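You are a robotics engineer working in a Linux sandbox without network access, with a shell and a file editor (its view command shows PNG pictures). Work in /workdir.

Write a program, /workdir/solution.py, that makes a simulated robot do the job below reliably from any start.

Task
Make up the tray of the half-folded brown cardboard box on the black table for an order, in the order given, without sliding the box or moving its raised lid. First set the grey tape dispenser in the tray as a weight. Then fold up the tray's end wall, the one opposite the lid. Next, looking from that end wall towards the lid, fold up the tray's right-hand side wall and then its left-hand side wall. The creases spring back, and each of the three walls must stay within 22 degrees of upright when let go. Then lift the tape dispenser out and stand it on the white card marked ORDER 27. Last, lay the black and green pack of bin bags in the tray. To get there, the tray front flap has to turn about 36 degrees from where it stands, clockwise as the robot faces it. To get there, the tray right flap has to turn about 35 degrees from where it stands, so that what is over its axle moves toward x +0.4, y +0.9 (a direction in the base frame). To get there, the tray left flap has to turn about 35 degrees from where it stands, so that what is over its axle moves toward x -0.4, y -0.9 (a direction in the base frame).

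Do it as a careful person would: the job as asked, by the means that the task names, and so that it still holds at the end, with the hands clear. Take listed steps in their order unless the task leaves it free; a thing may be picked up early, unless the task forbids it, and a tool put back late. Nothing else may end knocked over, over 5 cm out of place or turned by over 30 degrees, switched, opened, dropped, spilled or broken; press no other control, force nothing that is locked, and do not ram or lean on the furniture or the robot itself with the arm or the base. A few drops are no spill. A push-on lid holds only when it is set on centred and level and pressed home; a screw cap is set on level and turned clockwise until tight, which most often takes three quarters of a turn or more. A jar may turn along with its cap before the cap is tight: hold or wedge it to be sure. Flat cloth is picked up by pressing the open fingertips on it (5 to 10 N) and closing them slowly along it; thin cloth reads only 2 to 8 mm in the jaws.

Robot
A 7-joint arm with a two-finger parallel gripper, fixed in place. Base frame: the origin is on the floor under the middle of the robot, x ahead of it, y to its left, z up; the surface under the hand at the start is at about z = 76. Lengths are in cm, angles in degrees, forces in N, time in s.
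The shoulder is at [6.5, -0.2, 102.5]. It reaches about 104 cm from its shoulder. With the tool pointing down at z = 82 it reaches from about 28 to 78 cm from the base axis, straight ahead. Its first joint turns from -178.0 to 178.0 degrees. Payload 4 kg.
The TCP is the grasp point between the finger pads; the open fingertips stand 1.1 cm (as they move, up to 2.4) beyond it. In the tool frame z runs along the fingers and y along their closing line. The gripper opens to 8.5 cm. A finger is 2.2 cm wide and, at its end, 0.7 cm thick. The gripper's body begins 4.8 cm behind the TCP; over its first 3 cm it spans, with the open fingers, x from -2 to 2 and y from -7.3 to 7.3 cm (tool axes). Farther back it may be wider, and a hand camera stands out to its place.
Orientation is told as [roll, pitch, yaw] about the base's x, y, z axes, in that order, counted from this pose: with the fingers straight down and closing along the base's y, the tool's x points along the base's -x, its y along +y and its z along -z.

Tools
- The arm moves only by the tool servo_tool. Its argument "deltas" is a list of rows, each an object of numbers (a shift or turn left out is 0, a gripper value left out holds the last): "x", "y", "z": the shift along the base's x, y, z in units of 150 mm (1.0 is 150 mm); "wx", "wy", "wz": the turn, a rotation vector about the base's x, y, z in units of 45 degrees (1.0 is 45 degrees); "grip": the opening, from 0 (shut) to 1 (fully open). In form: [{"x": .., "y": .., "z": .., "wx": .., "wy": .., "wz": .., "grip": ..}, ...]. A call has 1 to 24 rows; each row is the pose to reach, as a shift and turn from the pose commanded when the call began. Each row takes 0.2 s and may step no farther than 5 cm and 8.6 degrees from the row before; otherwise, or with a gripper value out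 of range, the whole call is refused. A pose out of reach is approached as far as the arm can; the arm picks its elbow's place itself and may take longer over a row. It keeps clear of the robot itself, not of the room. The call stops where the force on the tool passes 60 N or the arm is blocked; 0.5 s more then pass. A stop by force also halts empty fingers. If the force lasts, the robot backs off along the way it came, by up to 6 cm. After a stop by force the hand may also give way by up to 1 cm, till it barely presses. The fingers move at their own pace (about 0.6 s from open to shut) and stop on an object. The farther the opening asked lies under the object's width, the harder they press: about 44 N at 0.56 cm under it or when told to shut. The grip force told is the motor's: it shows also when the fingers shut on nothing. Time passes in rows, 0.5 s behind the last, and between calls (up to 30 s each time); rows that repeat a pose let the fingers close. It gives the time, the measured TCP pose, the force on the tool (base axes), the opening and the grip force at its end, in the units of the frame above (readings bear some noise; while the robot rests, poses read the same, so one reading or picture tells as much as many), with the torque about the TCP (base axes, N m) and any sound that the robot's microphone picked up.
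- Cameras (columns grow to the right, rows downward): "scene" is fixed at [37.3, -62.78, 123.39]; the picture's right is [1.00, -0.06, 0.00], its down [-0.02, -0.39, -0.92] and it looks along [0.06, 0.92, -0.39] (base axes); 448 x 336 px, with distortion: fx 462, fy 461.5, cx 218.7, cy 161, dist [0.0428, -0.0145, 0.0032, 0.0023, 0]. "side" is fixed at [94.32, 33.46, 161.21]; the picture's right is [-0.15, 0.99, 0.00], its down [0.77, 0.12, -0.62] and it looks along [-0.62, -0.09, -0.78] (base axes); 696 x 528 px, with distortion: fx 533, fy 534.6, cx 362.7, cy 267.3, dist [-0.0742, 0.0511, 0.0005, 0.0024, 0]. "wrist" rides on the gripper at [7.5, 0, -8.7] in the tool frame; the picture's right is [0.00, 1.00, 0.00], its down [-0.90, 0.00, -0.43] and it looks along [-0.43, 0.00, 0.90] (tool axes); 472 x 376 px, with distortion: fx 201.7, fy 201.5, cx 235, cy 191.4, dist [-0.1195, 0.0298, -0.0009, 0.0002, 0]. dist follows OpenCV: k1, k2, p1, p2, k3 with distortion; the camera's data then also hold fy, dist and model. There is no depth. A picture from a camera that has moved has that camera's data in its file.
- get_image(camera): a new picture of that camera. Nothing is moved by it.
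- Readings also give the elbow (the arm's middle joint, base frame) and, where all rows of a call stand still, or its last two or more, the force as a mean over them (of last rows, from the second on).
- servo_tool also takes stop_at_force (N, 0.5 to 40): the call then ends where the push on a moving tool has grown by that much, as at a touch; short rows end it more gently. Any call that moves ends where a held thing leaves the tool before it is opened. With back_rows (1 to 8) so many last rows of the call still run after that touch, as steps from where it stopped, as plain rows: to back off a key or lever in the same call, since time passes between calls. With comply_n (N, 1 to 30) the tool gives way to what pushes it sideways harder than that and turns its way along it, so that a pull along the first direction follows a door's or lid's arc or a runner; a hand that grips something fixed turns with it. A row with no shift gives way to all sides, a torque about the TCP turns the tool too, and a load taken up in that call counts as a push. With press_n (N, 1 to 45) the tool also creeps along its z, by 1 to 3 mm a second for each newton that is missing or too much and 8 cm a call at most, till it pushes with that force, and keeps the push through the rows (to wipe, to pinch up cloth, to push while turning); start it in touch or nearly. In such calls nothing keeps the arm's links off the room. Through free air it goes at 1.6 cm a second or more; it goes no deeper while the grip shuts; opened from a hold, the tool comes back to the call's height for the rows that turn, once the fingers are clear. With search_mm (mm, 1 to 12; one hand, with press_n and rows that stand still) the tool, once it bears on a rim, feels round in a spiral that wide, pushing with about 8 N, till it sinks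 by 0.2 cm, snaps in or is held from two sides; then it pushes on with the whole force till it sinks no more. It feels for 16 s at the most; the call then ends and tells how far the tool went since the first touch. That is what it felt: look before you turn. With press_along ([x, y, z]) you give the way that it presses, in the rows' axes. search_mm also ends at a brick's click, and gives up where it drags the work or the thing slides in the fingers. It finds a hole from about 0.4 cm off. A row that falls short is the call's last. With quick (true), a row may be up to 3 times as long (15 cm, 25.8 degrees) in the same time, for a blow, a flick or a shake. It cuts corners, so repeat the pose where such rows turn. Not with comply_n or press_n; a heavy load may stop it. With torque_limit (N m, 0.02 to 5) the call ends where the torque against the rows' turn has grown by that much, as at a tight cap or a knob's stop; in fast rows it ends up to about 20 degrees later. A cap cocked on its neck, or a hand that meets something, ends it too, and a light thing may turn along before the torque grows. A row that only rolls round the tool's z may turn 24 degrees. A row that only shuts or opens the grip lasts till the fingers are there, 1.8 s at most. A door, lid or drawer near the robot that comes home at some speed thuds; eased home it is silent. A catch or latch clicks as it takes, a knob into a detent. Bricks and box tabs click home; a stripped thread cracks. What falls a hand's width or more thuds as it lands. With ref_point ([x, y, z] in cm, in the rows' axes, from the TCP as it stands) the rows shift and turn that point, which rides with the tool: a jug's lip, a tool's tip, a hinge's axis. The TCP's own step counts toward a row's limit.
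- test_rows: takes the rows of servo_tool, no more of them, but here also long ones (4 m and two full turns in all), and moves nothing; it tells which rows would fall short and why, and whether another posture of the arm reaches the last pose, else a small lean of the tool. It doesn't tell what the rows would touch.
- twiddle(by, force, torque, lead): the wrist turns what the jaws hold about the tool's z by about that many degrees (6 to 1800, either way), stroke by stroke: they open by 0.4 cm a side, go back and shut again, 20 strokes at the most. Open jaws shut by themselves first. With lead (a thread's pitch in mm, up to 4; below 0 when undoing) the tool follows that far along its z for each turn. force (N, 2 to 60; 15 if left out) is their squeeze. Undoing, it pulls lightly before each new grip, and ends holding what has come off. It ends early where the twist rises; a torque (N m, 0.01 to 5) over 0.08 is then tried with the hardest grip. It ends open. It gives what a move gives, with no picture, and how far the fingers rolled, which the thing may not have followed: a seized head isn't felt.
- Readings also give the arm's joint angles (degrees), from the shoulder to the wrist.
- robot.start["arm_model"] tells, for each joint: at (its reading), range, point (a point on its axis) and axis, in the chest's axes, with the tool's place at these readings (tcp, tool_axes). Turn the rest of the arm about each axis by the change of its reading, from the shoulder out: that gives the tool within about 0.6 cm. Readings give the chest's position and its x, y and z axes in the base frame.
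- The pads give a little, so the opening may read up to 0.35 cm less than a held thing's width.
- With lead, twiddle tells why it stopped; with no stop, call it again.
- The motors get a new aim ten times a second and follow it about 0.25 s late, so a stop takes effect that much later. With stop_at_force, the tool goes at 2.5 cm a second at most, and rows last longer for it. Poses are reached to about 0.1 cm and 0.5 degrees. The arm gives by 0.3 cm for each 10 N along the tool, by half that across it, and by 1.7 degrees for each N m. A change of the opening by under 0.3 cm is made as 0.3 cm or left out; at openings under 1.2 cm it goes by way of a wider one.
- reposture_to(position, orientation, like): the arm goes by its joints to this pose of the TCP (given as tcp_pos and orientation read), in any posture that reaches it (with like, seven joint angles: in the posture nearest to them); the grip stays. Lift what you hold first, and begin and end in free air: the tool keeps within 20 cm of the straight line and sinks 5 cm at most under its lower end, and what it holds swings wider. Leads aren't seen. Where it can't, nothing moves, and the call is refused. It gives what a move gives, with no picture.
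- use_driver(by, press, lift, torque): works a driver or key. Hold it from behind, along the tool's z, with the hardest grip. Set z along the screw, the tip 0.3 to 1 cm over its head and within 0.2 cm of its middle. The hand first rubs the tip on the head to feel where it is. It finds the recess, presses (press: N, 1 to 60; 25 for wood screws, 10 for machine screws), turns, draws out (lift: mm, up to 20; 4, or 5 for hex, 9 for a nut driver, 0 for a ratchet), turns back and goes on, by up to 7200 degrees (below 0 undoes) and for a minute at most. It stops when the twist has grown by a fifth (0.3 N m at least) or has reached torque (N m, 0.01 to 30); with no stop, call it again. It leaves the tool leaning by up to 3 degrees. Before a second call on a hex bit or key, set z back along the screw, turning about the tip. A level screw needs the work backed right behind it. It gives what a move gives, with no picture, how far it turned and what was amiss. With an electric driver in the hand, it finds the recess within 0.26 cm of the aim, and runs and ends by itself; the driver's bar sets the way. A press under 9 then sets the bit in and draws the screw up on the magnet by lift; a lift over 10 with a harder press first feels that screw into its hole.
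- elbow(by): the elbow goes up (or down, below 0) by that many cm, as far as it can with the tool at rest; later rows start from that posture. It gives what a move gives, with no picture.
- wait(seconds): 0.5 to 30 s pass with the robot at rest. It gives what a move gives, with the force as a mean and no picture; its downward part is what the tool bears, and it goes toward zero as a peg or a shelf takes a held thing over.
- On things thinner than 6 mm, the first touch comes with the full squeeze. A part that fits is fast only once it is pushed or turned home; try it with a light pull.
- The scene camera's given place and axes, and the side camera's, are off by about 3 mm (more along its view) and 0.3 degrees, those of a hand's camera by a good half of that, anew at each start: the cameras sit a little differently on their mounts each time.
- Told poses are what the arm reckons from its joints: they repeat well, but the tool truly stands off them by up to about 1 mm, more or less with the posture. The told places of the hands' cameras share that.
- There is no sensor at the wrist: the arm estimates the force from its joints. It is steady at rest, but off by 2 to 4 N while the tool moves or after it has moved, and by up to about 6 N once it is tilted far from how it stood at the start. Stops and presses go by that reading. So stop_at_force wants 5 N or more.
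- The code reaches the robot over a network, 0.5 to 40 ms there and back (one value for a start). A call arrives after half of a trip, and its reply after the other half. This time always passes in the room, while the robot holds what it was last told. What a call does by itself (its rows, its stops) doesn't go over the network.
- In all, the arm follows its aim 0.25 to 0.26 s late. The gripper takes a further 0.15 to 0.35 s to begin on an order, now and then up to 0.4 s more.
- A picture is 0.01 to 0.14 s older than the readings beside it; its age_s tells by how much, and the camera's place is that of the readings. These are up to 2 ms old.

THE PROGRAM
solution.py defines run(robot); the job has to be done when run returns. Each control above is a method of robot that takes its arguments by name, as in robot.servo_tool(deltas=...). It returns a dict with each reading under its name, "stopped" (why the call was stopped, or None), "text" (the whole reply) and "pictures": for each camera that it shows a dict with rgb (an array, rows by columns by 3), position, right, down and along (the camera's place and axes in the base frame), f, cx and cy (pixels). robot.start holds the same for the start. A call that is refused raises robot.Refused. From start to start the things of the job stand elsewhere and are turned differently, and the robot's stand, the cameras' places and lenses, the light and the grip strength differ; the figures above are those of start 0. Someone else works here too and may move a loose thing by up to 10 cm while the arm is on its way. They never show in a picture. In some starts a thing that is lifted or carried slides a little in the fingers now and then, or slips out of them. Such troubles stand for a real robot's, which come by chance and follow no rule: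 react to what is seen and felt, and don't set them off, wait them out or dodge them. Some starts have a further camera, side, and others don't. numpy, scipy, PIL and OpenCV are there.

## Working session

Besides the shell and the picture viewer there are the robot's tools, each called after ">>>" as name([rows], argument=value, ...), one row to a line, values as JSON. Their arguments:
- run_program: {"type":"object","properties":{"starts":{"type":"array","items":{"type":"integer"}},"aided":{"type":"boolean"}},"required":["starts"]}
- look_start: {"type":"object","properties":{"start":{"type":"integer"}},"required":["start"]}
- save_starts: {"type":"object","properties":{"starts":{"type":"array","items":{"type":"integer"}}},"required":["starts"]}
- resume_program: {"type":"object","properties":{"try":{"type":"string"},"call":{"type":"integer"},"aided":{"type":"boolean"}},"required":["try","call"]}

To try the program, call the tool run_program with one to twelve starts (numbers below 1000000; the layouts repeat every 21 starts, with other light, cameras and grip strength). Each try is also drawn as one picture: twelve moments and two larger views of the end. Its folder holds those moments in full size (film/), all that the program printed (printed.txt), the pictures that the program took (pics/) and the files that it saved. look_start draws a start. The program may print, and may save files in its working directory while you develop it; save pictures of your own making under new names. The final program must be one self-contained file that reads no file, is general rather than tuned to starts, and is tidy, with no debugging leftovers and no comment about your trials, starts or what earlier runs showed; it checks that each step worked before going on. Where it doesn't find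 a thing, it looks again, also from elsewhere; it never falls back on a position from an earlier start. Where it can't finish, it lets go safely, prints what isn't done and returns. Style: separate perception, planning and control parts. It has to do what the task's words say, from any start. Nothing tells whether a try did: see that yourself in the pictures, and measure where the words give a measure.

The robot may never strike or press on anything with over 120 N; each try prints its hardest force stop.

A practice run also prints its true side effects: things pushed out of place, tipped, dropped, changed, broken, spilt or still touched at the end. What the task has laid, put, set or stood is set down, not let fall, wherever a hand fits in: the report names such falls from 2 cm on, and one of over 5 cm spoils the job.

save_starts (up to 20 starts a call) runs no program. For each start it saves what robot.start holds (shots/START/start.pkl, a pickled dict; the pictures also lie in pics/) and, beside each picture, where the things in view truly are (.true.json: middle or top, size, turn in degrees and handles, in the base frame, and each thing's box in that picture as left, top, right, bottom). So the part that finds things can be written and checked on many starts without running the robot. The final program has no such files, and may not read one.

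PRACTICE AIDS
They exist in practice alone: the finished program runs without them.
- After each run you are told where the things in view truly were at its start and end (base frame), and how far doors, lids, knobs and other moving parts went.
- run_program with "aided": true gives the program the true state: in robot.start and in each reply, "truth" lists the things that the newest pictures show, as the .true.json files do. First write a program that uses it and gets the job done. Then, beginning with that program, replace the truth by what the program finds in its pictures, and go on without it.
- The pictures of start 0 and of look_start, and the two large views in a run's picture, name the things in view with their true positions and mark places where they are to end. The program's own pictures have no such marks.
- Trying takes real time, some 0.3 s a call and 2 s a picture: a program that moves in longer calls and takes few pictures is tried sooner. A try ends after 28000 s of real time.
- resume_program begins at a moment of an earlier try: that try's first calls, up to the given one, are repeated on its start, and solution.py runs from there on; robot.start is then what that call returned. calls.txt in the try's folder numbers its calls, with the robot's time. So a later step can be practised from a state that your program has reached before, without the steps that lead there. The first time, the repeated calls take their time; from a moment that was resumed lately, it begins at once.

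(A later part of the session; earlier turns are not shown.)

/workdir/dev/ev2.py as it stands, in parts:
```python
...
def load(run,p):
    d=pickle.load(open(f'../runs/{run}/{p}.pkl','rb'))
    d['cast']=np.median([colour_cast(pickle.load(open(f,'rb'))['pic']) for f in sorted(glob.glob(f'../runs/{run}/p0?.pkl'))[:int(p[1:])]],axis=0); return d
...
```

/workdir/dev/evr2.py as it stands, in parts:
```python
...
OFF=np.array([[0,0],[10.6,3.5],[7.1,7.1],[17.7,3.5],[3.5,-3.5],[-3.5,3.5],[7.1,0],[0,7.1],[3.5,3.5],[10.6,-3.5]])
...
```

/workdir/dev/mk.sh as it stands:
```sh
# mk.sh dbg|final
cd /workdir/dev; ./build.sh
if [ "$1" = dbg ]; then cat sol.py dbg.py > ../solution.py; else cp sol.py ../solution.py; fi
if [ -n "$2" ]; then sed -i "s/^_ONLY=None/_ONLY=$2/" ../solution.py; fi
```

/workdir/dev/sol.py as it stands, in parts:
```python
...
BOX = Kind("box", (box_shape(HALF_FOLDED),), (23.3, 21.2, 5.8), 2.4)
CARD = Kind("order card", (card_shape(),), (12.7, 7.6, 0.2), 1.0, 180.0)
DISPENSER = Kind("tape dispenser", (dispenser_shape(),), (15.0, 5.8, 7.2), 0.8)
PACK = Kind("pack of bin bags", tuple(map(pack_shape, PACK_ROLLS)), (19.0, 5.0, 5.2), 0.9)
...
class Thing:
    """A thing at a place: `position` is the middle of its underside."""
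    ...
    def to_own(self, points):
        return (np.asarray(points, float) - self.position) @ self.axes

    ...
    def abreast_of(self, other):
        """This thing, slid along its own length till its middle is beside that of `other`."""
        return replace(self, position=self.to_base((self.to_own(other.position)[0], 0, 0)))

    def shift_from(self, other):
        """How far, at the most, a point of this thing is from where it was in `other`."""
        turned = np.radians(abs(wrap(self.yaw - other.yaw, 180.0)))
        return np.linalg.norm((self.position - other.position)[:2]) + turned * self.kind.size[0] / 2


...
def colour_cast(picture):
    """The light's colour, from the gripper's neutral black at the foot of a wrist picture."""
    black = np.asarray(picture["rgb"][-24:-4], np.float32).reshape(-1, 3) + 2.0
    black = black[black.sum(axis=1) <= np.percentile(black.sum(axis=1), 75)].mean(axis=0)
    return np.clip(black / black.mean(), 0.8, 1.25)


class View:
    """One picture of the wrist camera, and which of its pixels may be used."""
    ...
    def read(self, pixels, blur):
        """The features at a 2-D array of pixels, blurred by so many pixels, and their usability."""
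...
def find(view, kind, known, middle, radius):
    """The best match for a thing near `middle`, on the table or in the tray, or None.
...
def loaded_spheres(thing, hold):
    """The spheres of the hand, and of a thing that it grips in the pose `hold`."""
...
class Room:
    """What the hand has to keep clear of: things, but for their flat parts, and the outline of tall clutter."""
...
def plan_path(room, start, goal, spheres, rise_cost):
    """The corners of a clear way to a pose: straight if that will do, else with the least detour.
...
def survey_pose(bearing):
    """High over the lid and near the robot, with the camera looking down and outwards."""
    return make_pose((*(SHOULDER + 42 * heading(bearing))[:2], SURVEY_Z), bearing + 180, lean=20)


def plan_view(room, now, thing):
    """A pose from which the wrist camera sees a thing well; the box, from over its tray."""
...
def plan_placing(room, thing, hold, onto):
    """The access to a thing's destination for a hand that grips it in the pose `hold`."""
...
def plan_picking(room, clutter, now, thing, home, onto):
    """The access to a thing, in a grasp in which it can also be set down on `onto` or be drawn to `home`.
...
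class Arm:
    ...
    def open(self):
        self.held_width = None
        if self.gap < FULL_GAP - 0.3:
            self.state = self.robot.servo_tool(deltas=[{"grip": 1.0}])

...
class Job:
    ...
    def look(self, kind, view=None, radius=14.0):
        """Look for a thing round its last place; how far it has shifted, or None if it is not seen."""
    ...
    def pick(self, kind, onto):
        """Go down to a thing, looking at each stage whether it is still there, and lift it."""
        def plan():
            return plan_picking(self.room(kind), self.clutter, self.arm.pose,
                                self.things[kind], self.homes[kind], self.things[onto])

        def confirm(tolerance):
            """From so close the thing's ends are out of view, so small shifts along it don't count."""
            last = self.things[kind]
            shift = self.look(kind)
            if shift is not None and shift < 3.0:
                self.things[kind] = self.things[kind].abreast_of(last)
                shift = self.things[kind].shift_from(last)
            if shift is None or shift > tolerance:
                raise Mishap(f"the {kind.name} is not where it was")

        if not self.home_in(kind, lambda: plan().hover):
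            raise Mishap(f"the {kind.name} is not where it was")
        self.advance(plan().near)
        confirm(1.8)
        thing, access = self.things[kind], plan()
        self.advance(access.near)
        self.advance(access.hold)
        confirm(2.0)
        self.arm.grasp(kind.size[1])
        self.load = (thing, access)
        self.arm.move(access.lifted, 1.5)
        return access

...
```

```bash
cd /workdir; for s in 140 146 148; do echo $s; ls runs/038_start$s/pics | grep wrist.png | tr '\n' ' '; echo; done; python - <<'EOF'
import json,glob
for s in (140,146,148):
    print(s)
    for f in sorted(glob.glob(f'/workdir/runs/038_start{s}/pics/*_wrist.json')):
        j=json.load(open(f)); print(f[-14:-11],[round(x) for x in j.get('position',[0])],end='; ')
    print()
EOF
```

```text
140
000_wrist.png 005_wrist.png 007_wrist.png 010_wrist.png 013_wrist.png 018_wrist.png 021_wrist.png 024_wrist.png 032_wrist.png 042_wrist.png 056_wrist.png 068_wrist.png 080_wrist.png 083_wrist.png 085_wrist.png 087_wrist.png 090_wrist.png 093_wrist.png 098_wrist.png 106_wrist.png 108_wrist.png 110_wrist.png 113_wrist.png 115_wrist.png 119_wrist.png 121_wrist.png 123_wrist.png 126_wrist.png 129_wrist.png 134_wrist.png 141_wrist.png 154_wrist.png 156_wrist.png 
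146
000_wrist.png 005_wrist.png 007_wrist.png 010_wrist.png 013_wrist.png 017_wrist.png 019_wrist.png 023_wrist.png 031_wrist.png 042_wrist.png 055_wrist.png 068_wrist.png 080_wrist.png 083_wrist.png 085_wrist.png 087_wrist.png 090_wrist.png 093_wrist.png 098_wrist.png 106_wrist.png 110_wrist.png 112_wrist.png 114_wrist.png 117_wrist.png 120_wrist.png 124_wrist.png 126_wrist.png 128_wrist.png 130_wrist.png 133_wrist.png 136_wrist.png 141_wrist.png 148_wrist.png 151_wrist.png 
148
000_wrist.png 005_wrist.png 007_wrist.png 010_wrist.png 013_wrist.png 017_wrist.png 019_wrist.png 024_wrist.png 029_wrist.png 032_wrist.png 034_wrist.png 038_wrist.png 046_wrist.png 057_wrist.png 070_wrist.png 082_wrist.png 094_wrist.png 097_wrist.png 099_wrist.png 101_wrist.png 104_wrist.png 107_wrist.png 112_wrist.png 120_wrist.png 124_wrist.png 126_wrist.png 128_wrist.png 131_wrist.png 134_wrist.png 139_wrist.png 148_wrist.png 150_wrist.png 
140
000 [38, 0, 111]; 005 [51, -8, 125]; 007 [48, 19, 125]; 010 [29, 40, 125]; 013 [37, 35, 106]; 018 [75, 14, 102]; 021 [73, 15, 94]; 024 [70, 12, 88]; 032 [51, 27, 97]; 042 [37, 34, 106]; 056 [36, 34, 106]; 068 [36, 34, 106]; 080 [36, 34, 106]; 083 [36, 34, 106]; 085 [10, 48, 111]; 087 [37, 33, 102]; 090 [37, 33, 94]; 093 [37, 34, 88]; 098 [15, 43, 97]; 106 [13, 41, 111]; 108 [36, 34, 106]; 110 [36, 34, 106]; 113 [18, 62, 100]; 115 [16, 63, 92]; 119 [36, 34, 106]; 121 [12, 49, 101]; 123 [24, 60, 100]; 126 [24, 60, 92]; 129 [24, 60, 88]; 134 [38, 33, 97]; 141 [37, 34, 106]; 154 [36, 34, 106]; 156 [36, 34, 106]; 
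146
000 [39, 8, 118]; 005 [29, 40, 125]; 007 [48, 20, 125]; 010 [51, -8, 125]; 013 [48, 30, 106]; 017 [75, 3, 103]; 019 [76, 4, 95]; 023 [79, 7, 89]; 031 [61, 24, 98]; 042 [47, 31, 106]; 055 [47, 31, 106]; 068 [47, 31, 106]; 080 [47, 31, 106]; 083 [47, 31, 106]; 085 [22, 41, 111]; 087 [48, 30, 102]; 090 [48, 30, 94]; 093 [48, 30, 88]; 098 [36, 51, 97]; 106 [33, 36, 111]; 110 [47, 31, 106]; 112 [47, 30, 106]; 114 [25, 59, 100]; 117 [28, 61, 92]; 120 [27, 60, 87]; 124 [47, 30, 106]; 126 [17, 50, 101]; 128 [15, 47, 101]; 130 [26, 58, 100]; 133 [27, 59, 92]; 136 [27, 60, 87]; 141 [48, 30, 96]; 148 [47, 31, 106]; 151 [47, 30, 106]; 
148
000 [38, -2, 112]; 005 [51, -8, 125]; 007 [48, 19, 125]; 010 [29, 40, 125]; 013 [47, 31, 106]; 017 [75, 3, 103]; 019 [76, 4, 95]; 024 [47, 31, 106]; 029 [65, 7, 109]; 032 [80, 2, 102]; 034 [81, 2, 94]; 038 [83, 3, 88]; 046 [62, 24, 97]; 057 [47, 31, 106]; 070 [47, 31, 106]; 082 [47, 31, 106]; 094 [47, 31, 106]; 097 [47, 31, 106]; 099 [22, 41, 111]; 101 [49, 30, 102]; 104 [49, 30, 94]; 107 [49, 30, 88]; 112 [36, 51, 97]; 120 [34, 36, 111]; 124 [47, 31, 106]; 126 [47, 31, 106]; 128 [37, 68, 100]; 131 [37, 70, 92]; 134 [39, 71, 88]; 139 [62, 24, 97]; 148 [47, 31, 106]; 150 [47, 31, 106]; 
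```

View /workdir/runs/038_start141/film.png

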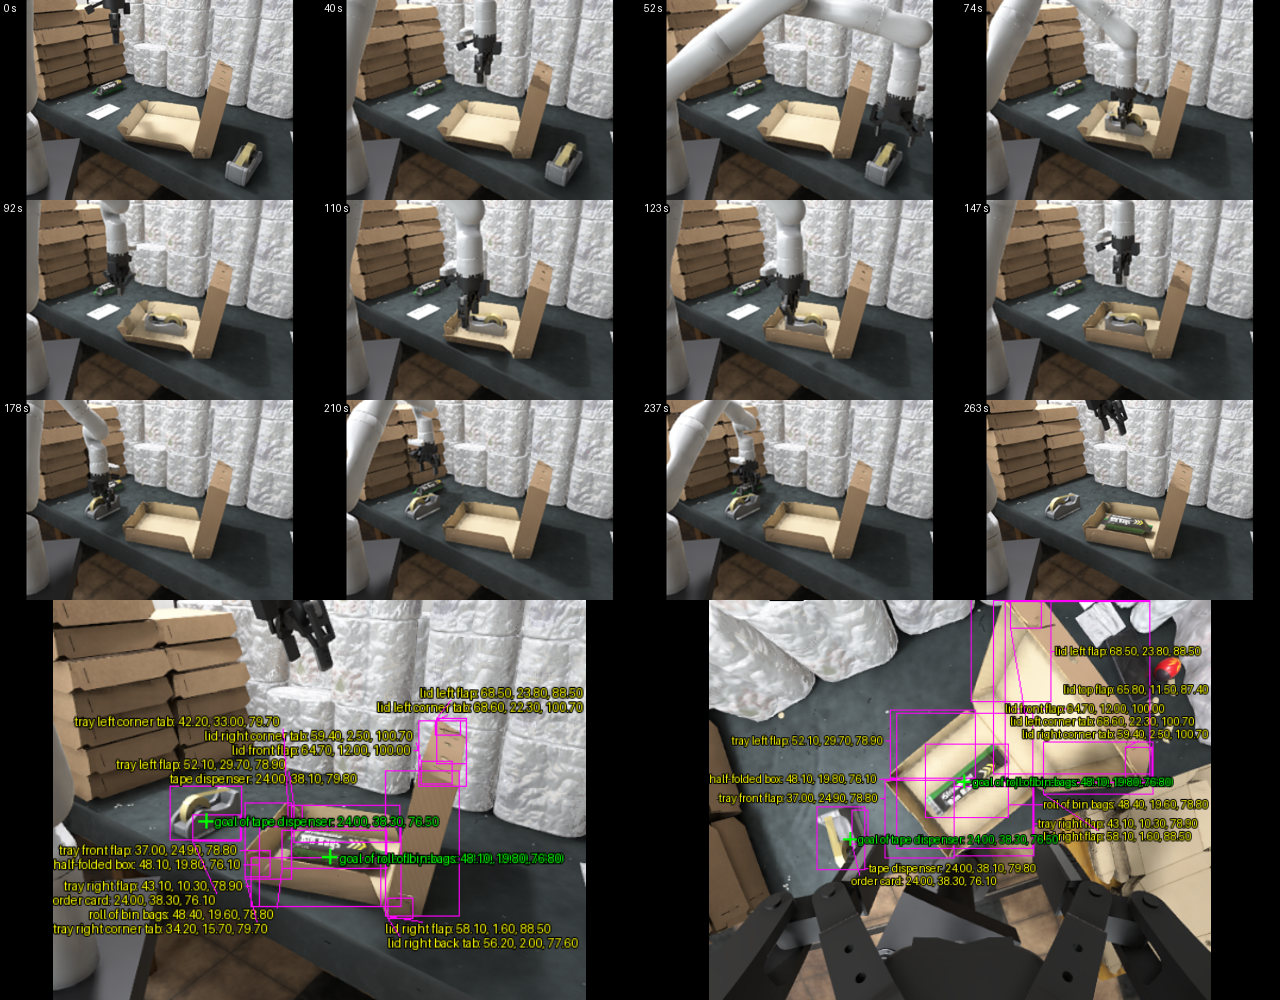

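```bash
cd /workdir && python - <<'EOF'
from PIL import Image
rows=[[f'runs/038_start146/pics/{n}_wrist.png' for n in ('114','117','120','136')],[f'runs/038_start140/pics/{n}_wrist.png' for n in ('113','115','123','129')],[f'runs/038_start148/pics/{n}_wrist.png' for n in ('017','019','032','038')]]
W,H=354,282
im=Image.new('RGB',(W*4,H*3))
for i,r in enumerate(rows):
    for j,f in enumerate(r): im.paste(Image.open(f).resize((W,H)),(j*W,i*H))
im.save('view/a.png')
EOF
```

```text
(no output)
```

View /workdir/view/a.png

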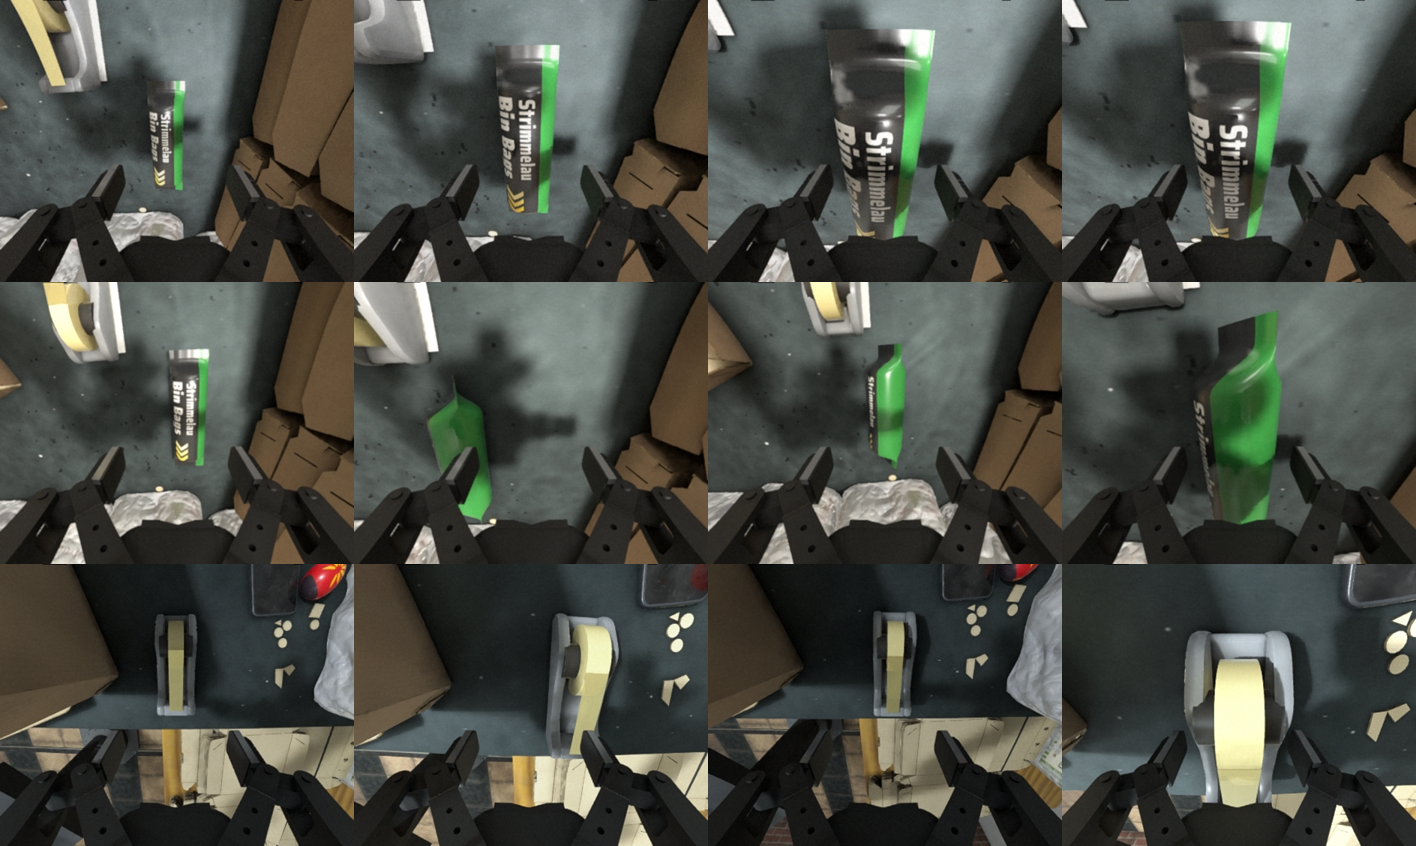

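```bash
cd /workdir/dev && cat ../runs/038_start146/pics/120_wrist.json | head -c 700; echo; cat evq.py; cat > rp.py <<'EOF'
from sol import *
import json,glob,sys
from PIL import Image
def pic(run,n):
    j=json.load(open(f'/workdir/runs/{run}/pics/{n}_wrist.json')); j['rgb']=np.array(Image.open(f'/workdir/runs/{run}/pics/{n}_wrist.png').convert('RGB')); return j
def cast(run): return np.median([colour_cast(pic(run,f[-14:-11][-3:] if f[-14]!='/' else f[-13:-10])) for f in glob.glob(f'/workdir/runs/{run}/pics/*_wrist.png') for f in [f+'n']],axis=0)
if __name__=='__main__':
    run='038_start146'; c=cast(run)
    mk=lambda k,x,y,yaw:Thing(k,k.shapes[0],np.array([x,y,76.]),yaw)
    K={BOX:mk(BOX,55.1,26.8,-25),CARD:mk(CARD,31.1,45.3,45),DISPENSER:mk(DISPENSER,30.9,45.1,-135),PACK:mk(PACK,33.3,65.7,45)}
    T=K[PACK]
    for n in ('114','117','120','126','128','130','133','136'):
        v=View(pic(run,n),c,8.5); th=find(v,PACK,K,K[PACK].position,14.)
        print(n,round(th.score,2),T.to_own(th.position).round(1),round(th.yaw),th.shape.roll)
        if n not in('120','136'): K[PACK]=th
EOF
OMP_NUM_THREADS=1 python rp.py
```

```text
{"position": [26.98, 59.79, 86.58], "right": [-0.7157, 0.6984, 0.0015], "down": [0.5849, 0.5982, 0.5478], "along": [0.3818, 0.3929, -0.8366], "f": 201.7, "cx": 235.0, "cy": 191.4, "fy": 201.5, "dist": [-0.1195, 0.0298, -0.0009, 0.0002, 0], "model": "radial", "age_s": 0.03}
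# pack finds on all saved aided pictures: old model vs new
import sol as N, sol_old as O, numpy as np, pickle, glob, sys, re, time
from multiprocessing import Pool
def one(a):
    f,casts=a; d=pickle.load(open(f,'rb')); t=d['truth'].get('roll of bin bags'); s=f[8:]+' tilt %3d h %2.0f '%(t['tilt'],d['tcp'][2]-76); R=[]
    for M in (O,N):
        K={k.name:k for k in (M.BOX,M.CARD,M.DISPENSER,M.PACK)}; known={}
        for n,(p,y,A,i) in d['known'].items():
            k=K[n]; th=M.Thing(k,k.shapes[len(k.shapes)//2 if M is O else 0],p,y); known[k]=th.with_angles(A) if k is M.BOX else th
        v=M.View(d['pic'],casts,d['gap']); t0=time.process_time()
        th=M.find(v,M.PACK,known,known[M.PACK].position if M.PACK in known else np.array([*t['centre'][:2],76.]),14.)
        if not th: s+='| none'; R.append(None); continue
        e=(th.position-np.array(t['centre']))@M.turn(M.UP,t['yaw']); R.append((th.score,e[0],e[1],M.wrap(th.yaw-t['yaw'],180),th.shape.roll))
        s+='| %.2f e %4.1f %4.1f %4.0f roll %4d %.1fs '%(th.score,e[0],e[1],M.wrap(th.yaw-t['yaw']),th.shape.roll,time.process_time()-t0)
    return s,R,t['tilt'],d['tcp'][2]-76
jobs=[]
for run in sorted(glob.glob('../runs/0[12]*')):
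    try: L=open(run+'/log.txt').read()
    except OSError: continue
    ps=sorted(set(re.findall(r'(p\d\d) pack of b.* h (?:[0-9]|[12][0-9]) ',L)))
    if not ps: continue
    try:
        if 'known' not in pickle.load(open(run+'/p01.pkl','rb')): continue
    except Exception: continue
    c=np.median([N.colour_cast(pickle.load(open(f,'rb'))['pic']) for f in sorted(glob.glob(run+'/p*.pkl'))[:8]],axis=0)
    jobs+=[(run+'/%s.pkl'%p,c) for p in ps]
print(len(jobs))
with Pool(int(sys.argv[1])) as P: res=P.map(one,jobs)
pickle.dump(res,open('evq.pkl','wb'))
for s,R,tilt,h in res:
    if tilt>10 or None in R or abs(R[1][4])>=20 or abs(R[1][2])>0.7 or R[1][0]<0.52: print(s)
for i in (0,1):
    A=np.array([R[i] for s,R,tilt,h in res if tilt<10 and None not in R and h>10]); print(i,len(A),'score',A[:,0].mean().round(3),A[:,0].min().round(2),'rms',np.sqrt((A[:,1:]**2).mean(0)).round(2),'max',np.abs(A[:,1:]).max(0).round(1))
114 0.81 [-0.1 -0.1  0. ] 46 0
117 0.74 [0.7 0.3 0. ] 46 15
120 0.73 [ 3.6 -0.1  0. ] 43 0
126 0.78 [-0.2  0.3  0. ] 45 15
128 0.76 [ 0.  -0.1  0. ] 46 0
130 0.76 [0.1 0.2 0. ] 45 15
133 0.74 [0.7 0.3 0. ] 46 15
136 0.74 [1.4 0.3 0. ] 47 15
```

```bash
cd /workdir/dev && python - <<'EOF'
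import re,glob,numpy as np
for name in ('pack of b','tape disp'):
    R=[]
    for f in glob.glob('../runs/0[123]*/log.txt'):
        if int(f[8:11])<14: continue
        for m in re.finditer(name+r' ([0-9.]+) err (\S+) (\S+) (\S+)(?: roll \S+ tilt \S+)? h (\d+)',open(f).read()):
            R.append([float(x) for x in m.groups()])
    R=np.array(R)
    for lo,hi in ((0,5),(6,11),(12,20)):
        A=R[(R[:,4]>=lo)&(R[:,4]<=hi)&(np.abs(R[:,1])<6)]
        print(name,lo,hi,len(A),'along |e| pct50,90,max',np.percentile(np.abs(A[:,1]),[50,90,97,100]).round(1),'across',np.percentile(np.abs(A[:,2]),[50,90,100]).round(1),'score min',np.percentile(A[:,0],[0,5]))
EOF
grep -l "not where" ../runs/0[23]*/printed.txt | while read f; do echo "$f $(grep -c 'not where' $f) $(grep 'not where' $f | sort | uniq | cut -c14-40 | tr '\n' ' ')"; done
```

```text
pack of b 0 5 35 along |e| pct50,90,max [1.2 1.6 1.7 2. ] across [0.2 0.4 0.5] score min [0.64  0.667]
pack of b 6 11 44 along |e| pct50,90,max [0.4 1.6 2.1 2.1] across [0.2 2.5 3.5] score min [0.62  0.683]
pack of b 12 20 45 along |e| pct50,90,max [0.3 0.7 0.9 1. ] across [0.2 0.5 0.6] score min [0.59  0.752]
tape disp 0 5 77 along |e| pct50,90,max [0.1 0.3 0.4 0.6] across [0.1 0.2 0.5] score min [0.54  0.666]
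tape disp 6 11 82 along |e| pct50,90,max [0.1 0.3 0.6 1.2] across [0.1 0.2 0.4] score min [0.55  0.611]
tape disp 12 20 82 along |e| pct50,90,max [0.2 0.4 0.5 0.6] across [0.1 0.3 0.3] score min [0.59   0.6105]
../runs/022_start41/printed.txt 1  the tape dispenser is not  
../runs/022_start42/printed.txt 1  the pack of bin bags is no 
../runs/022_start46/printed.txt 1  the tape dispenser is not  
../runs/022_start47/printed.txt 1  the tape dispenser is not  
../runs/022_start48/printed.txt 1  the tape dispenser is not  
../runs/022_start51/printed.txt 1  the pack of bin bags is no 
../runs/026_start108/printed.txt 1  the tape dispenser is not  
../runs/027_start116/printed.txt 8  the pack of bin bags is no  the tape dispenser is not  
../runs/027_start117/printed.txt 1  the pack of bin bags is no 
../runs/027_start122/printed.txt 1  the pack of bin bags is no 
../runs/027_start125/printed.txt 1  the pack of bin bags is no 
../runs/032_start128/printed.txt 1  the tape dispenser is not  
../runs/032_start129/printed.txt 1  the pack of bin bags is no 
../runs/032_start137/printed.txt 1  the tape dispenser is not  
../runs/038_start140/printed.txt 1  the pack of bin bags is no 
../runs/038_start146/printed.txt 1  the pack of bin bags is no 
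../runs/038_start148/printed.txt 1  the tape dispenser is not  
```

```bash
cd /workdir/runs && for f in $(grep -l "left the tool" 0*/log.txt); do grep -B4 "left the tool" $f | grep -E "left the|INHAND| mv " | tail -4 | sed -E "s/ j \[.*//; s/the commanded pose is//; s/stopped in //" | cut -c1-125 | sed "s|^|${f%/log.txt} |" | tail -3; done; echo; grep -c slipped 0{23,26,27,32,35,38}*/printed.txt | grep -v ":0"
```

```text
013_start2 [200.3 #84]   mv [43.6, 30.6, 79.2, -24.0, 0.0] 0.5 8.0
013_start2 [205.0 #87] INHAND tape d [ 0.2 -1.4 -8.4] tilt 0 gap 0.48 at [43.3 29.2 79.8]
013_start2 [205.0 #87] stop row 6: the held thing left the tool;   [43.68, 30.53, 88.21] F [-0.7, 0.9, -0.8]
014_start16 [295.3 #135]   mv [28.2, 58.3, 79.0, 47.5, -8.0] 0.5 8.0
014_start16 [300.0 #138] INHAND roll o [-0.6  5.8 -9.6] tilt 114 gap 3.81 at [23.5 61.8 78.4]
014_start16 [300.0 #138] stop row 6: the held thing left the tool;   [28.19, 58.34, 88.01] F [0.4, -0.2, 0.0]
016_start16 [366.6 #19]   mv [25.2, 60.4, 88.0, -130.7, 0.0, 0.0] 1.5 
016_start16 [368.5 #20] INHAND roll o [ 3.  -2.8 -9.6] tilt 50 gap 0.0 at [30.6 55.1 78.5]
016_start16 [368.5 #20] stop row 5: the held thing left the tool;   [34.4, 53.41, 88.09] F [-0.2, 0.8, 1.9]
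018_start28 [263.6 #113]   mv [45.9, 37.7, 79.0, -78.7, 0.0, -8.0] 0.5 8.0
018_start28 [268.9 #116] INHAND tape d [ 1.4 -0.2 -5.6] tilt 13 gap 0.0 at [44.1 38.4 80.2]
018_start28 [268.9 #116] stop row 5: the held thing left the tool;   [43.99, 39.83, 85.77] F [3.0, 2.5, 0.0]
021_start28 [510.0 #112]   mv [40.4, 65.7, 79.0, -135.1, 0.0, 8.0] 0.5 8.0
021_start28 [515.5 #115] INHAND roll o [-0.2 -0.4 -9.4] tilt 2 gap 2.44 at [40.3 66.2 78.6]
021_start28 [515.5 #115] stop row 6: the held thing left the tool;   [40.45, 65.75, 88.01] F [0.8, 1.8, -0.1]
022_start47 [ 99.7 #33]   mv [68.0, 2.2, 88.0, -136.9, 0.0, 0.0] 1.5 
022_start47 [102.9 #34] INHAND tape d [ -4.   12.5 -23.5] tilt 89 gap 4.32 at [61.  -8.1 64.6]
022_start47 [102.9 #34] stop row 5: the held thing left the tool;   [51.89, 1.34, 88.07] F [0.0, 0.2, 2.9]
022_start48 [ 90.9 #30]   mv [69.5, -2.7, 79.0, -135.0, 0.0, 0.0] 0.5 8.0
022_start48 [ 95.5 #33] INHAND tape d [-0.3  0.3 -8.3] tilt 0 gap 2.45 at [69.7 -2.6 79.6]
022_start48 [ 95.5 #33] stop row 6: the held thing left the tool;   [69.33, -2.59, 87.86] F [0.7, -0.2, -0.4]
036_start128 [160.9 #40]   mv [64.4, 7.3, 79.0, -135.0, 0.0, -8.0] 0.5 8.0
036_start128 [165.5 #43] INHAND tape d [-0.1 -1.2 -7.4] tilt 0 gap 0.0 at [66.2  6.9 79.6]
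036_start128 [165.5 #43] stop row 7: the held thing left the tool;   [67.0, 6.03, 87.04] F [0.0, -0.7, -0.7]

023_start100/printed.txt:1
026_start107/printed.txt:1
026_start108/printed.txt:3
026_start115/printed.txt:1
027_start116/printed.txt:1
027_start119/printed.txt:1
032_start132/printed.txt:1
032_start136/printed.txt:1
038_start141/printed.txt:1
```

```bash
cd /workdir/dev && python - <<'EOF'
s=open('s4_job.py').read()
s=s.replace('''        def confirm(tolerance):
            """From so close the thing's ends are out of view, so small shifts along it don't count."""
            last = self.things[kind]
            shift = self.look(kind)
            if shift is not None and shift < 3.0:
                self.things[kind] = self.things[kind].abreast_of(last)
                shift = self.things[kind].shift_from(last)
            if shift is None or shift > tolerance:
''','''        def confirm(sideways, lengthways):
            """From so close the thing's ends go out of view, so a shift along it has to be greater to count."""
            last = self.things[kind]
            shift = self.look(kind)
            if shift is not None and shift < lengthways:
                self.things[kind] = self.things[kind].abreast_of(last)
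                shift = self.things[kind].shift_from(last)
            if shift is None or shift > sideways:
''')
s=s.replace("confirm(1.8)","confirm(1.8, 3.5)").replace("confirm(2.0)","confirm(2.0, 5.0)")
open('s4_job.py','w').write(s)
EOF
cd .. && bash dev/mk.sh final && diff dev/final_v4.py solution.py; cp solution.py dev/final_v5.py; awk 'length>120' solution.py | wc -l
cat > dev/evv.py <<'EOF'
# how much of the first carry lies beyond the table edge
from sol import *
from evr2 import OFF
np.set_printoptions(precision=1,suppress=True,linewidth=200)
import time
for off in OFF:
    mk=lambda k,x,y,yaw:Thing(k,k.shapes[0],np.array([x+off[0],y+off[1],76.]),yaw)
    W={BOX:mk(BOX,44.5,23.3,-25),CARD:mk(CARD,20.5,41.7,45),PACK:mk(PACK,22.7,62.2,45)}; D=mk(DISPENSER,64.3,-.7,45)
    room=Room(W.values()); now=plan_view(room,survey_pose(20),W[BOX])
    a=plan_picking(room,Room(),now,D,D.position,W[BOX]); b=plan_placing(room,D,a.hold,W[BOX]); t=time.process_time()
    path=[a.lifted]+plan_path(room,a.lifted,b.lifted,loaded_spheres(D,a.hold),3.0); t=time.process_time()-t
    L=T=0
    for p,q in zip(path,path[1:]):
        s=np.linspace(p,q,100); out=(s[:,0]+s[:,1]-51.6-off.sum()<0.5); d=np.linalg.norm((q-p)[:3])
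        n=int(max(d/4,np.linalg.norm((q-p)[3:])/7.5))+1; L+=out.mean()*d; T+=out.mean()*n*0.2+0.6*out[-1]
    print(off,'void %.0f cm %.1f s'%(L,T),'plan %.1fs'%t,[(p[[0,1,3]]-(*off,0)).round().tolist() for p in path])
EOF
cd dev; OMP_NUM_THREADS=1 python evv.py
```

```text
1270,1271c1270,1271
<         def confirm(tolerance):
<             """From so close the thing's ends are out of view, so small shifts along it don't count."""
---
>         def confirm(sideways, lengthways):
>             """From so close the thing's ends go out of view, so a shift along it has to be greater to count."""
1274c1274
<             if shift is not None and shift < 3.0:
---
>             if shift is not None and shift < lengthways:
1277c1277
<             if shift is None or shift > tolerance:
---
>             if shift is None or shift > sideways:
1283c1283
<         confirm(1.8)
---
>         confirm(1.8, 3.5)
1287c1287
<         confirm(2.0)
---
>         confirm(2.0, 5.0)
0
[0. 0.] void 32 cm 3.0 s plan 1.5s [[67.0, -2.0, -135.0], [50.0, -8.0, -152.0], [38.0, 5.0, -188.0], [44.0, 23.0, -205.0]]
[10.6  3.5] void 32 cm 3.0 s plan 1.5s [[67.0, -2.0, -135.0], [48.0, -5.0, -170.0], [36.0, 7.0, -205.0], [44.0, 23.0, -205.0]]
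[7.1 7.1] void 32 cm 3.0 s plan 1.5s [[67.0, -2.0, -135.0], [50.0, -8.0, -152.0], [38.0, 5.0, -188.0], [44.0, 23.0, -205.0]]
[17.7  3.5] void 33 cm 3.1 s plan 1.4s [[64.0, -4.0, -135.0], [48.0, -8.0, -135.0], [38.0, 6.0, -170.0], [44.0, 23.0, -205.0]]
[ 3.5 -3.5] void 32 cm 3.0 s plan 1.5s [[67.0, -2.0, -135.0], [50.0, -8.0, -152.0], [38.0, 5.0, -187.0], [44.0, 23.0, -205.0]]
[-3.5  3.5] void 32 cm 3.0 s plan 1.6s [[67.0, -2.0, -135.0], [50.0, -8.0, -152.0], [38.0, 5.0, -187.0], [44.0, 23.0, -205.0]]
[7.1 0. ] void 32 cm 3.0 s plan 1.6s [[67.0, -2.0, -135.0], [50.0, -8.0, -152.0], [38.0, 5.0, -188.0], [44.0, 23.0, -205.0]]
[0.  7.1] void 32 cm 3.0 s plan 1.6s [[67.0, -2.0, -135.0], [50.0, -8.0, -153.0], [38.0, 5.0, -188.0], [44.0, 23.0, -205.0]]
[3.5 3.5] void 32 cm 3.0 s plan 1.6s [[67.0, -2.0, -135.0], [50.0, -8.0, -152.0], [38.0, 5.0, -187.0], [44.0, 23.0, -205.0]]
[10.6 -3.5] void 32 cm 3.0 s plan 1.7s [[67.0, -2.0, -135.0], [48.0, -5.0, -170.0], [36.0, 7.0, -205.0], [44.0, 23.0, -205.0]]
```

>>> run_program(starts=[150,151,152,153,154,155,156,157,158,159,160,161])

```text
start 150: the program ran to its end; ended at 238 s after 111 calls; force stops 0; side effects: none; picture: runs/039_start150/film.png
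truly, at the start (base frame, cm): tape dispenser middle [71.4, -0.7, 79.6], turned 45.0 degrees; half-folded box middle [51.6, 23.4, 76.1], turned -25.0 degrees; tray front flap middle [39.6, 29.0, 78.4], turned to 54.0 degrees (shut 90.0, open 0.0); tray right flap middle [46.0, 12.5, 78.4], turned to 55.0 degrees (shut 90.0, open 0.0); tray left flap middle [56.3, 34.6, 78.4], turned to 55.0 degrees (shut 90.0, open 0.0); order card middle [27.6, 41.7, 76.1], turned 45.0 degrees; roll of bin bags middle [29.7, 62.2, 78.6], turned 45.0 degrees; lid right corner tab middle [62.9, 6.1, 100.7], turned to 85.4 degrees (shut 85.0, open 0.0); lid right flap middle [61.7, 5.1, 88.5], turned to 73.0 degrees (shut 73.0, open 0.0); lid front flap middle [68.3, 15.6, 100.0], turned to 74.0 degrees (shut 74.0, open 0.0); lid right back tab middle [59.7, 5.6, 77.6], turned to 87.7 degrees (shut 88.0, open 0.0); lid top flap middle [69.3, 15.1, 87.4], turned to 82.0 degrees (shut 82.0, open 0.0); tray right corner tab middle [35.9, 19.0, 79.8], turned to 81.0 degrees (shut 90.0, open 0.0); lid left corner tab middle [72.1, 25.8, 100.7], turned to 85.4 degrees (shut 85.0, open 0.0); lid back flap middle [65.0, 17.1, 76.1], turned to -0.0 degrees (shut 98.0, open 0.0); lid left flap middle [72.0, 27.4, 88.5], turned to 73.0 degrees (shut 73.0, open 0.0)
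truly, at the end (base frame, cm): tape dispenser middle [27.5, 41.7, 79.8], turned -135.0 degrees; half-folded box middle [51.6, 23.3, 76.1], turned -25.0 degrees; tray front flap middle [40.6, 28.4, 78.8], turned to 79.6 degrees (shut 90.0, open 0.0); tray right flap middle [46.6, 13.7, 78.9], turned to 85.1 degrees (shut 90.0, open 0.0); tray left flap middle [55.6, 33.1, 78.9], turned to 91.4 degrees (shut 90.0, open 0.0); order card middle [27.6, 41.8, 76.1], turned 45.0 degrees; roll of bin bags middle [51.8, 23.0, 78.8], turned -26.0 degrees; lid right corner tab middle [62.9, 6.0, 100.7], turned to 85.4 degrees (shut 85.0, open 0.0); lid front flap middle [68.2, 15.5, 100.0], turned to 74.0 degrees (shut 74.0, open 0.0); lid left corner tab middle [72.1, 25.8, 100.7], turned to 85.4 degrees (shut 85.0, open 0.0); tray right corner tab middle [37.7, 19.2, 79.7], turned to 115.1 degrees (shut 90.0, open 0.0); lid right flap middle [61.6, 5.1, 88.5], turned to 73.0 degrees (shut 73.0, open 0.0); lid top flap middle [69.3, 15.0, 87.4], turned to 82.0 degrees (shut 82.0, open 0.0); tray left corner tab middle [45.6, 36.4, 79.7], turned to 124.7 degrees (shut 90.0, open 0.0); lid left flap middle [72.0, 27.3, 88.5], turned to 73.0 degrees (shut 73.0, open 0.0); lid right back tab middle [59.7, 5.5, 77.6], turned to 87.7 degrees (shut 88.0, open 0.0)
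truly, parts that move: tray front flap turns from 90 (shut) to 0 (open) degrees: 54 at the start, 53.9 to 101.5 on the way, 79.6 at the end; tray right flap turns from 90 (shut) to 0 (open) degrees: 55 at the start, 54.9 to 103.1 on the way, 85.1 at the end; tray left flap turns from 90 (shut) to 0 (open) degrees: 55 at the start, 54.9 to 108.9 on the way, 91.4 at the end; lid right corner tab turns from 85 (shut) to 0 (open) degrees: 85.4 at the start, 85.4 to 85.4 on the way, 85.4 at the end; lid right flap turns from 73 (shut) to 0 (open) degrees: 73 at the start, 73 to 73 on the way, 73 at the end; lid front flap turns from 74 (shut) to 0 (open) degrees: 74 at the start, 74 to 74 on the way, 74 at the end; lid right back tab turns from 88 (shut) to 0 (open) degrees: 87.7 at the start, 87.7 to 87.7 on the way, 87.7 at the end; lid top flap turns from 82 (shut) to 0 (open) degrees: 82 at the start, 82 to 82 on the way, 82 at the end
Done.

start 151: the program ran to its end; ended at 235 s after 112 calls; force stops 0; side effects: none; picture: runs/039_start151/film.png
truly, at the start (base frame, cm): tape dispenser middle [71.4, 6.4, 79.6], turned 45.0 degrees; half-folded box middle [51.6, 30.4, 76.1], turned -25.0 degrees; tray front flap middle [39.6, 36.0, 78.4], turned to 54.0 degrees (shut 90.0, open 0.0); tray right flap middle [46.0, 19.6, 78.4], turned to 55.0 degrees (shut 90.0, open 0.0); tray left flap middle [56.3, 41.7, 78.4], turned to 55.0 degrees (shut 90.0, open 0.0); order card middle [27.6, 48.8, 76.1], turned 45.0 degrees; roll of bin bags middle [29.7, 69.2, 78.6], turned 45.0 degrees; tray right corner tab middle [35.9, 26.1, 79.8], turned to 81.0 degrees (shut 90.0, open 0.0); tray left corner tab middle [44.9, 45.7, 79.7], turned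 to 64.0 degrees (shut 90.0, open 0.0); box lid middle [1.9, 78.5, 106.5], turned to -0.0 degrees (shut 0.0, open 98.0); takeaway box middle [1.6, 78.2, 104.6], turned -138.0 degrees; box lid middle [1.7, 79.0, 100.1], turned to -0.0 degrees (shut 0.0, open 98.0); takeaway box middle [1.3, 78.7, 98.2], turned -139.0 degrees; box lid middle [0.0, 80.0, 112.9], turned to -0.0 degrees (shut 0.0, open 98.0); takeaway box middle [-0.3, 79.8, 111.1], turned -139.0 degrees
truly, at the end (base frame, cm): tape dispenser middle [27.6, 48.6, 79.8], turned 44.0 degrees; half-folded box middle [51.6, 30.4, 76.1], turned -25.0 degrees; tray front flap middle [40.5, 35.5, 78.8], turned to 78.3 degrees (shut 90.0, open 0.0); tray right flap middle [46.6, 20.8, 78.9], turned to 85.7 degrees (shut 90.0, open 0.0); tray left flap middle [55.6, 40.2, 78.9], turned to 90.3 degrees (shut 90.0, open 0.0); order card middle [27.5, 48.8, 76.1], turned 45.0 degrees; roll of bin bags middle [51.5, 30.4, 78.8], turned -25.0 degrees; lid right corner tab middle [62.9, 13.1, 100.7], turned to 85.4 degrees (shut 85.0, open 0.0); lid front flap middle [68.2, 22.6, 100.0], turned to 74.0 degrees (shut 74.0, open 0.0); tray right corner tab middle [37.6, 26.3, 79.8], turned to 115.1 degrees (shut 90.0, open 0.0); lid right flap middle [61.7, 12.2, 88.5], turned to 73.0 degrees (shut 73.0, open 0.0); lid left corner tab middle [72.1, 32.9, 100.7], turned to 85.4 degrees (shut 85.0, open 0.0); lid top flap middle [69.3, 22.1, 87.4], turned to 82.0 degrees (shut 82.0, open 0.0); tray left corner tab middle [45.6, 43.6, 79.7], turned to 122.0 degrees (shut 90.0, open 0.0); lid left flap middle [72.0, 34.4, 88.5], turned to 73.0 degrees (shut 73.0, open 0.0); lid right back tab middle [59.7, 12.6, 77.6],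 turned to 87.7 degrees (shut 88.0, open 0.0)
truly, parts that move: tray front flap turns from 90 (shut) to 0 (open) degrees: 54 at the start, 53.9 to 100.1 on the way, 78.3 at the end; tray right flap turns from 90 (shut) to 0 (open) degrees: 55 at the start, 54.9 to 103.7 on the way, 85.7 at the end; tray left flap turns from 90 (shut) to 0 (open) degrees: 55 at the start, 54.9 to 108 on the way, 90.3 at the end; tray right corner tab turns from 90 (shut) to 0 (open) degrees: 81 at the start, -0.1 to 133.2 on the way, 115.1 at the end; tray left corner tab turns from 90 (shut) to 0 (open) degrees: 64 at the start, 64 to 139.6 on the way, 122 at the end; box lid turns from 0 (shut) to 98 (open) degrees: -0 at the start, -0 to -0 on the way, -0 at the end; box lid turns from 0 (shut) to 98 (open) degrees: -0 at the start, -0 to -0 on the way, -0 at the end; box lid turns from 0 (shut) to 98 (open) degrees: -0 at the start, -0 to -0 on the way, -0 at the end
Done.

start 152: the program ran to its end; ended at 265 s after 122 calls; force stops 0; side effects: none; picture: runs/039_start152/film.png
truly, at the start (base frame, cm): tape dispenser middle [71.4, 6.4, 79.6], turned 45.0 degrees; half-folded box middle [51.6, 30.4, 76.1], turned -25.0 degrees; tray front flap middle [39.6, 36.0, 78.4], turned to 54.0 degrees (shut 90.0, open 0.0); tray right flap middle [46.0, 19.6, 78.4], turned to 55.0 degrees (shut 90.0, open 0.0); tray left flap middle [56.3, 41.7, 78.4], turned to 55.0 degrees (shut 90.0, open 0.0); order card middle [27.6, 48.8, 76.1], turned 45.0 degrees; roll of bin bags middle [29.8, 69.2, 78.6], turned 45.0 degrees; tray right corner tab middle [35.9, 26.1, 79.8], turned to 81.0 degrees (shut 90.0, open 0.0); box lid middle [1.9, 78.5, 106.5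], turned to -0.0 degrees (shut 0.0, open 98.0); takeaway box middle [1.6, 78.2, 104.6], turned -138.0 degrees; box lid middle [1.7, 79.0, 100.1], turned to -0.0 degrees (shut 0.0, open 98.0); tray left corner tab middle [44.9, 45.7, 79.7], turned to 64.0 degrees (shut 90.0, open 0.0); takeaway box middle [1.4, 78.7, 98.2], turned -139.0 degrees; box lid middle [0.0, 80.0, 112.9], turned to -0.0 degrees (shut 0.0, open 98.0); takeaway box middle [-0.2, 79.8, 111.1], turned -139.0 degrees; box lid middle [1.0, 79.6, 93.6], turned to -0.0 degrees (shut 0.0, open 98.0)
truly, at the end (base frame, cm): tape dispenser middle [27.0, 48.6, 79.8], turned -135.0 degrees; half-folded box middle [51.6, 30.4, 76.1], turned -25.0 degrees; tray front flap middle [40.6, 35.6, 78.8], turned to 79.2 degrees (shut 90.0, open 0.0); tray right flap middle [46.7, 21.0, 78.9], turned to 88.9 degrees (shut 90.0, open 0.0); tray left flap middle [55.7, 40.3, 78.9], turned to 88.5 degrees (shut 90.0, open 0.0); order card middle [27.6, 48.9, 76.1], turned 44.0 degrees; roll of bin bags middle [51.5, 30.5, 78.8], turned -26.0 degrees; lid right corner tab middle [62.9, 13.1, 100.7], turned to 85.4 degrees (shut 85.0, open 0.0); lid front flap middle [68.3, 22.7, 100.0], turned to 74.0 degrees (shut 74.0, open 0.0); tray right corner tab middle [37.7, 26.5, 79.7], turned to 120.8 degrees (shut 90.0, open 0.0); lid right flap middle [61.7, 12.2, 88.5], turned to 73.0 degrees (shut 73.0, open 0.0); lid left corner tab middle [72.2, 32.9, 100.7], turned to 85.4 degrees (shut 85.0, open 0.0); lid top flap middle [69.3, 22.2, 87.4], turned to 82.0 degrees (shut 82.0, open 0.0); tray left corner tab middle [45.8, 43.7, 79.7], turned to 119.5 degrees (shut 90.0, open 0.0); lid left flap middle [72.1,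 34.4, 88.5], turned to 73.0 degrees (shut 73.0, open 0.0); lid right back tab middle [59.7, 12.6, 77.6], turned to 87.7 degrees (shut 88.0, open 0.0)
truly, parts that move: tray front flap turns from 90 (shut) to 0 (open) degrees: 54 at the start, 53.9 to 101.3 on the way, 79.2 at the end; tray right flap turns from 90 (shut) to 0 (open) degrees: 55 at the start, 54.9 to 106.9 on the way, 88.9 at the end; tray left flap turns from 90 (shut) to 0 (open) degrees: 55 at the start, 54.9 to 106.1 on the way, 88.5 at the end; tray right corner tab turns from 90 (shut) to 0 (open) degrees: 81 at the start, 81 to 139 on the way, 120.8 at the end; box lid turns from 0 (shut) to 98 (open) degrees: -0 at the start, -0 to -0 on the way, -0 at the end; box lid turns from 0 (shut) to 98 (open) degrees: -0 at the start, -0 to -0 on the way, -0 at the end; tray left corner tab turns from 90 (shut) to 0 (open) degrees: 64 at the start, 64 to 136.4 on the way, 119.5 at the end; box lid turns from 0 (shut) to 98 (open) degrees: -0 at the start, -0 to -0 on the way, -0 at the end
Done.

start 153: the program ran to its end; ended at 297 s after 146 calls; force stops 0; side effects: none; picture: runs/039_start153/film.png
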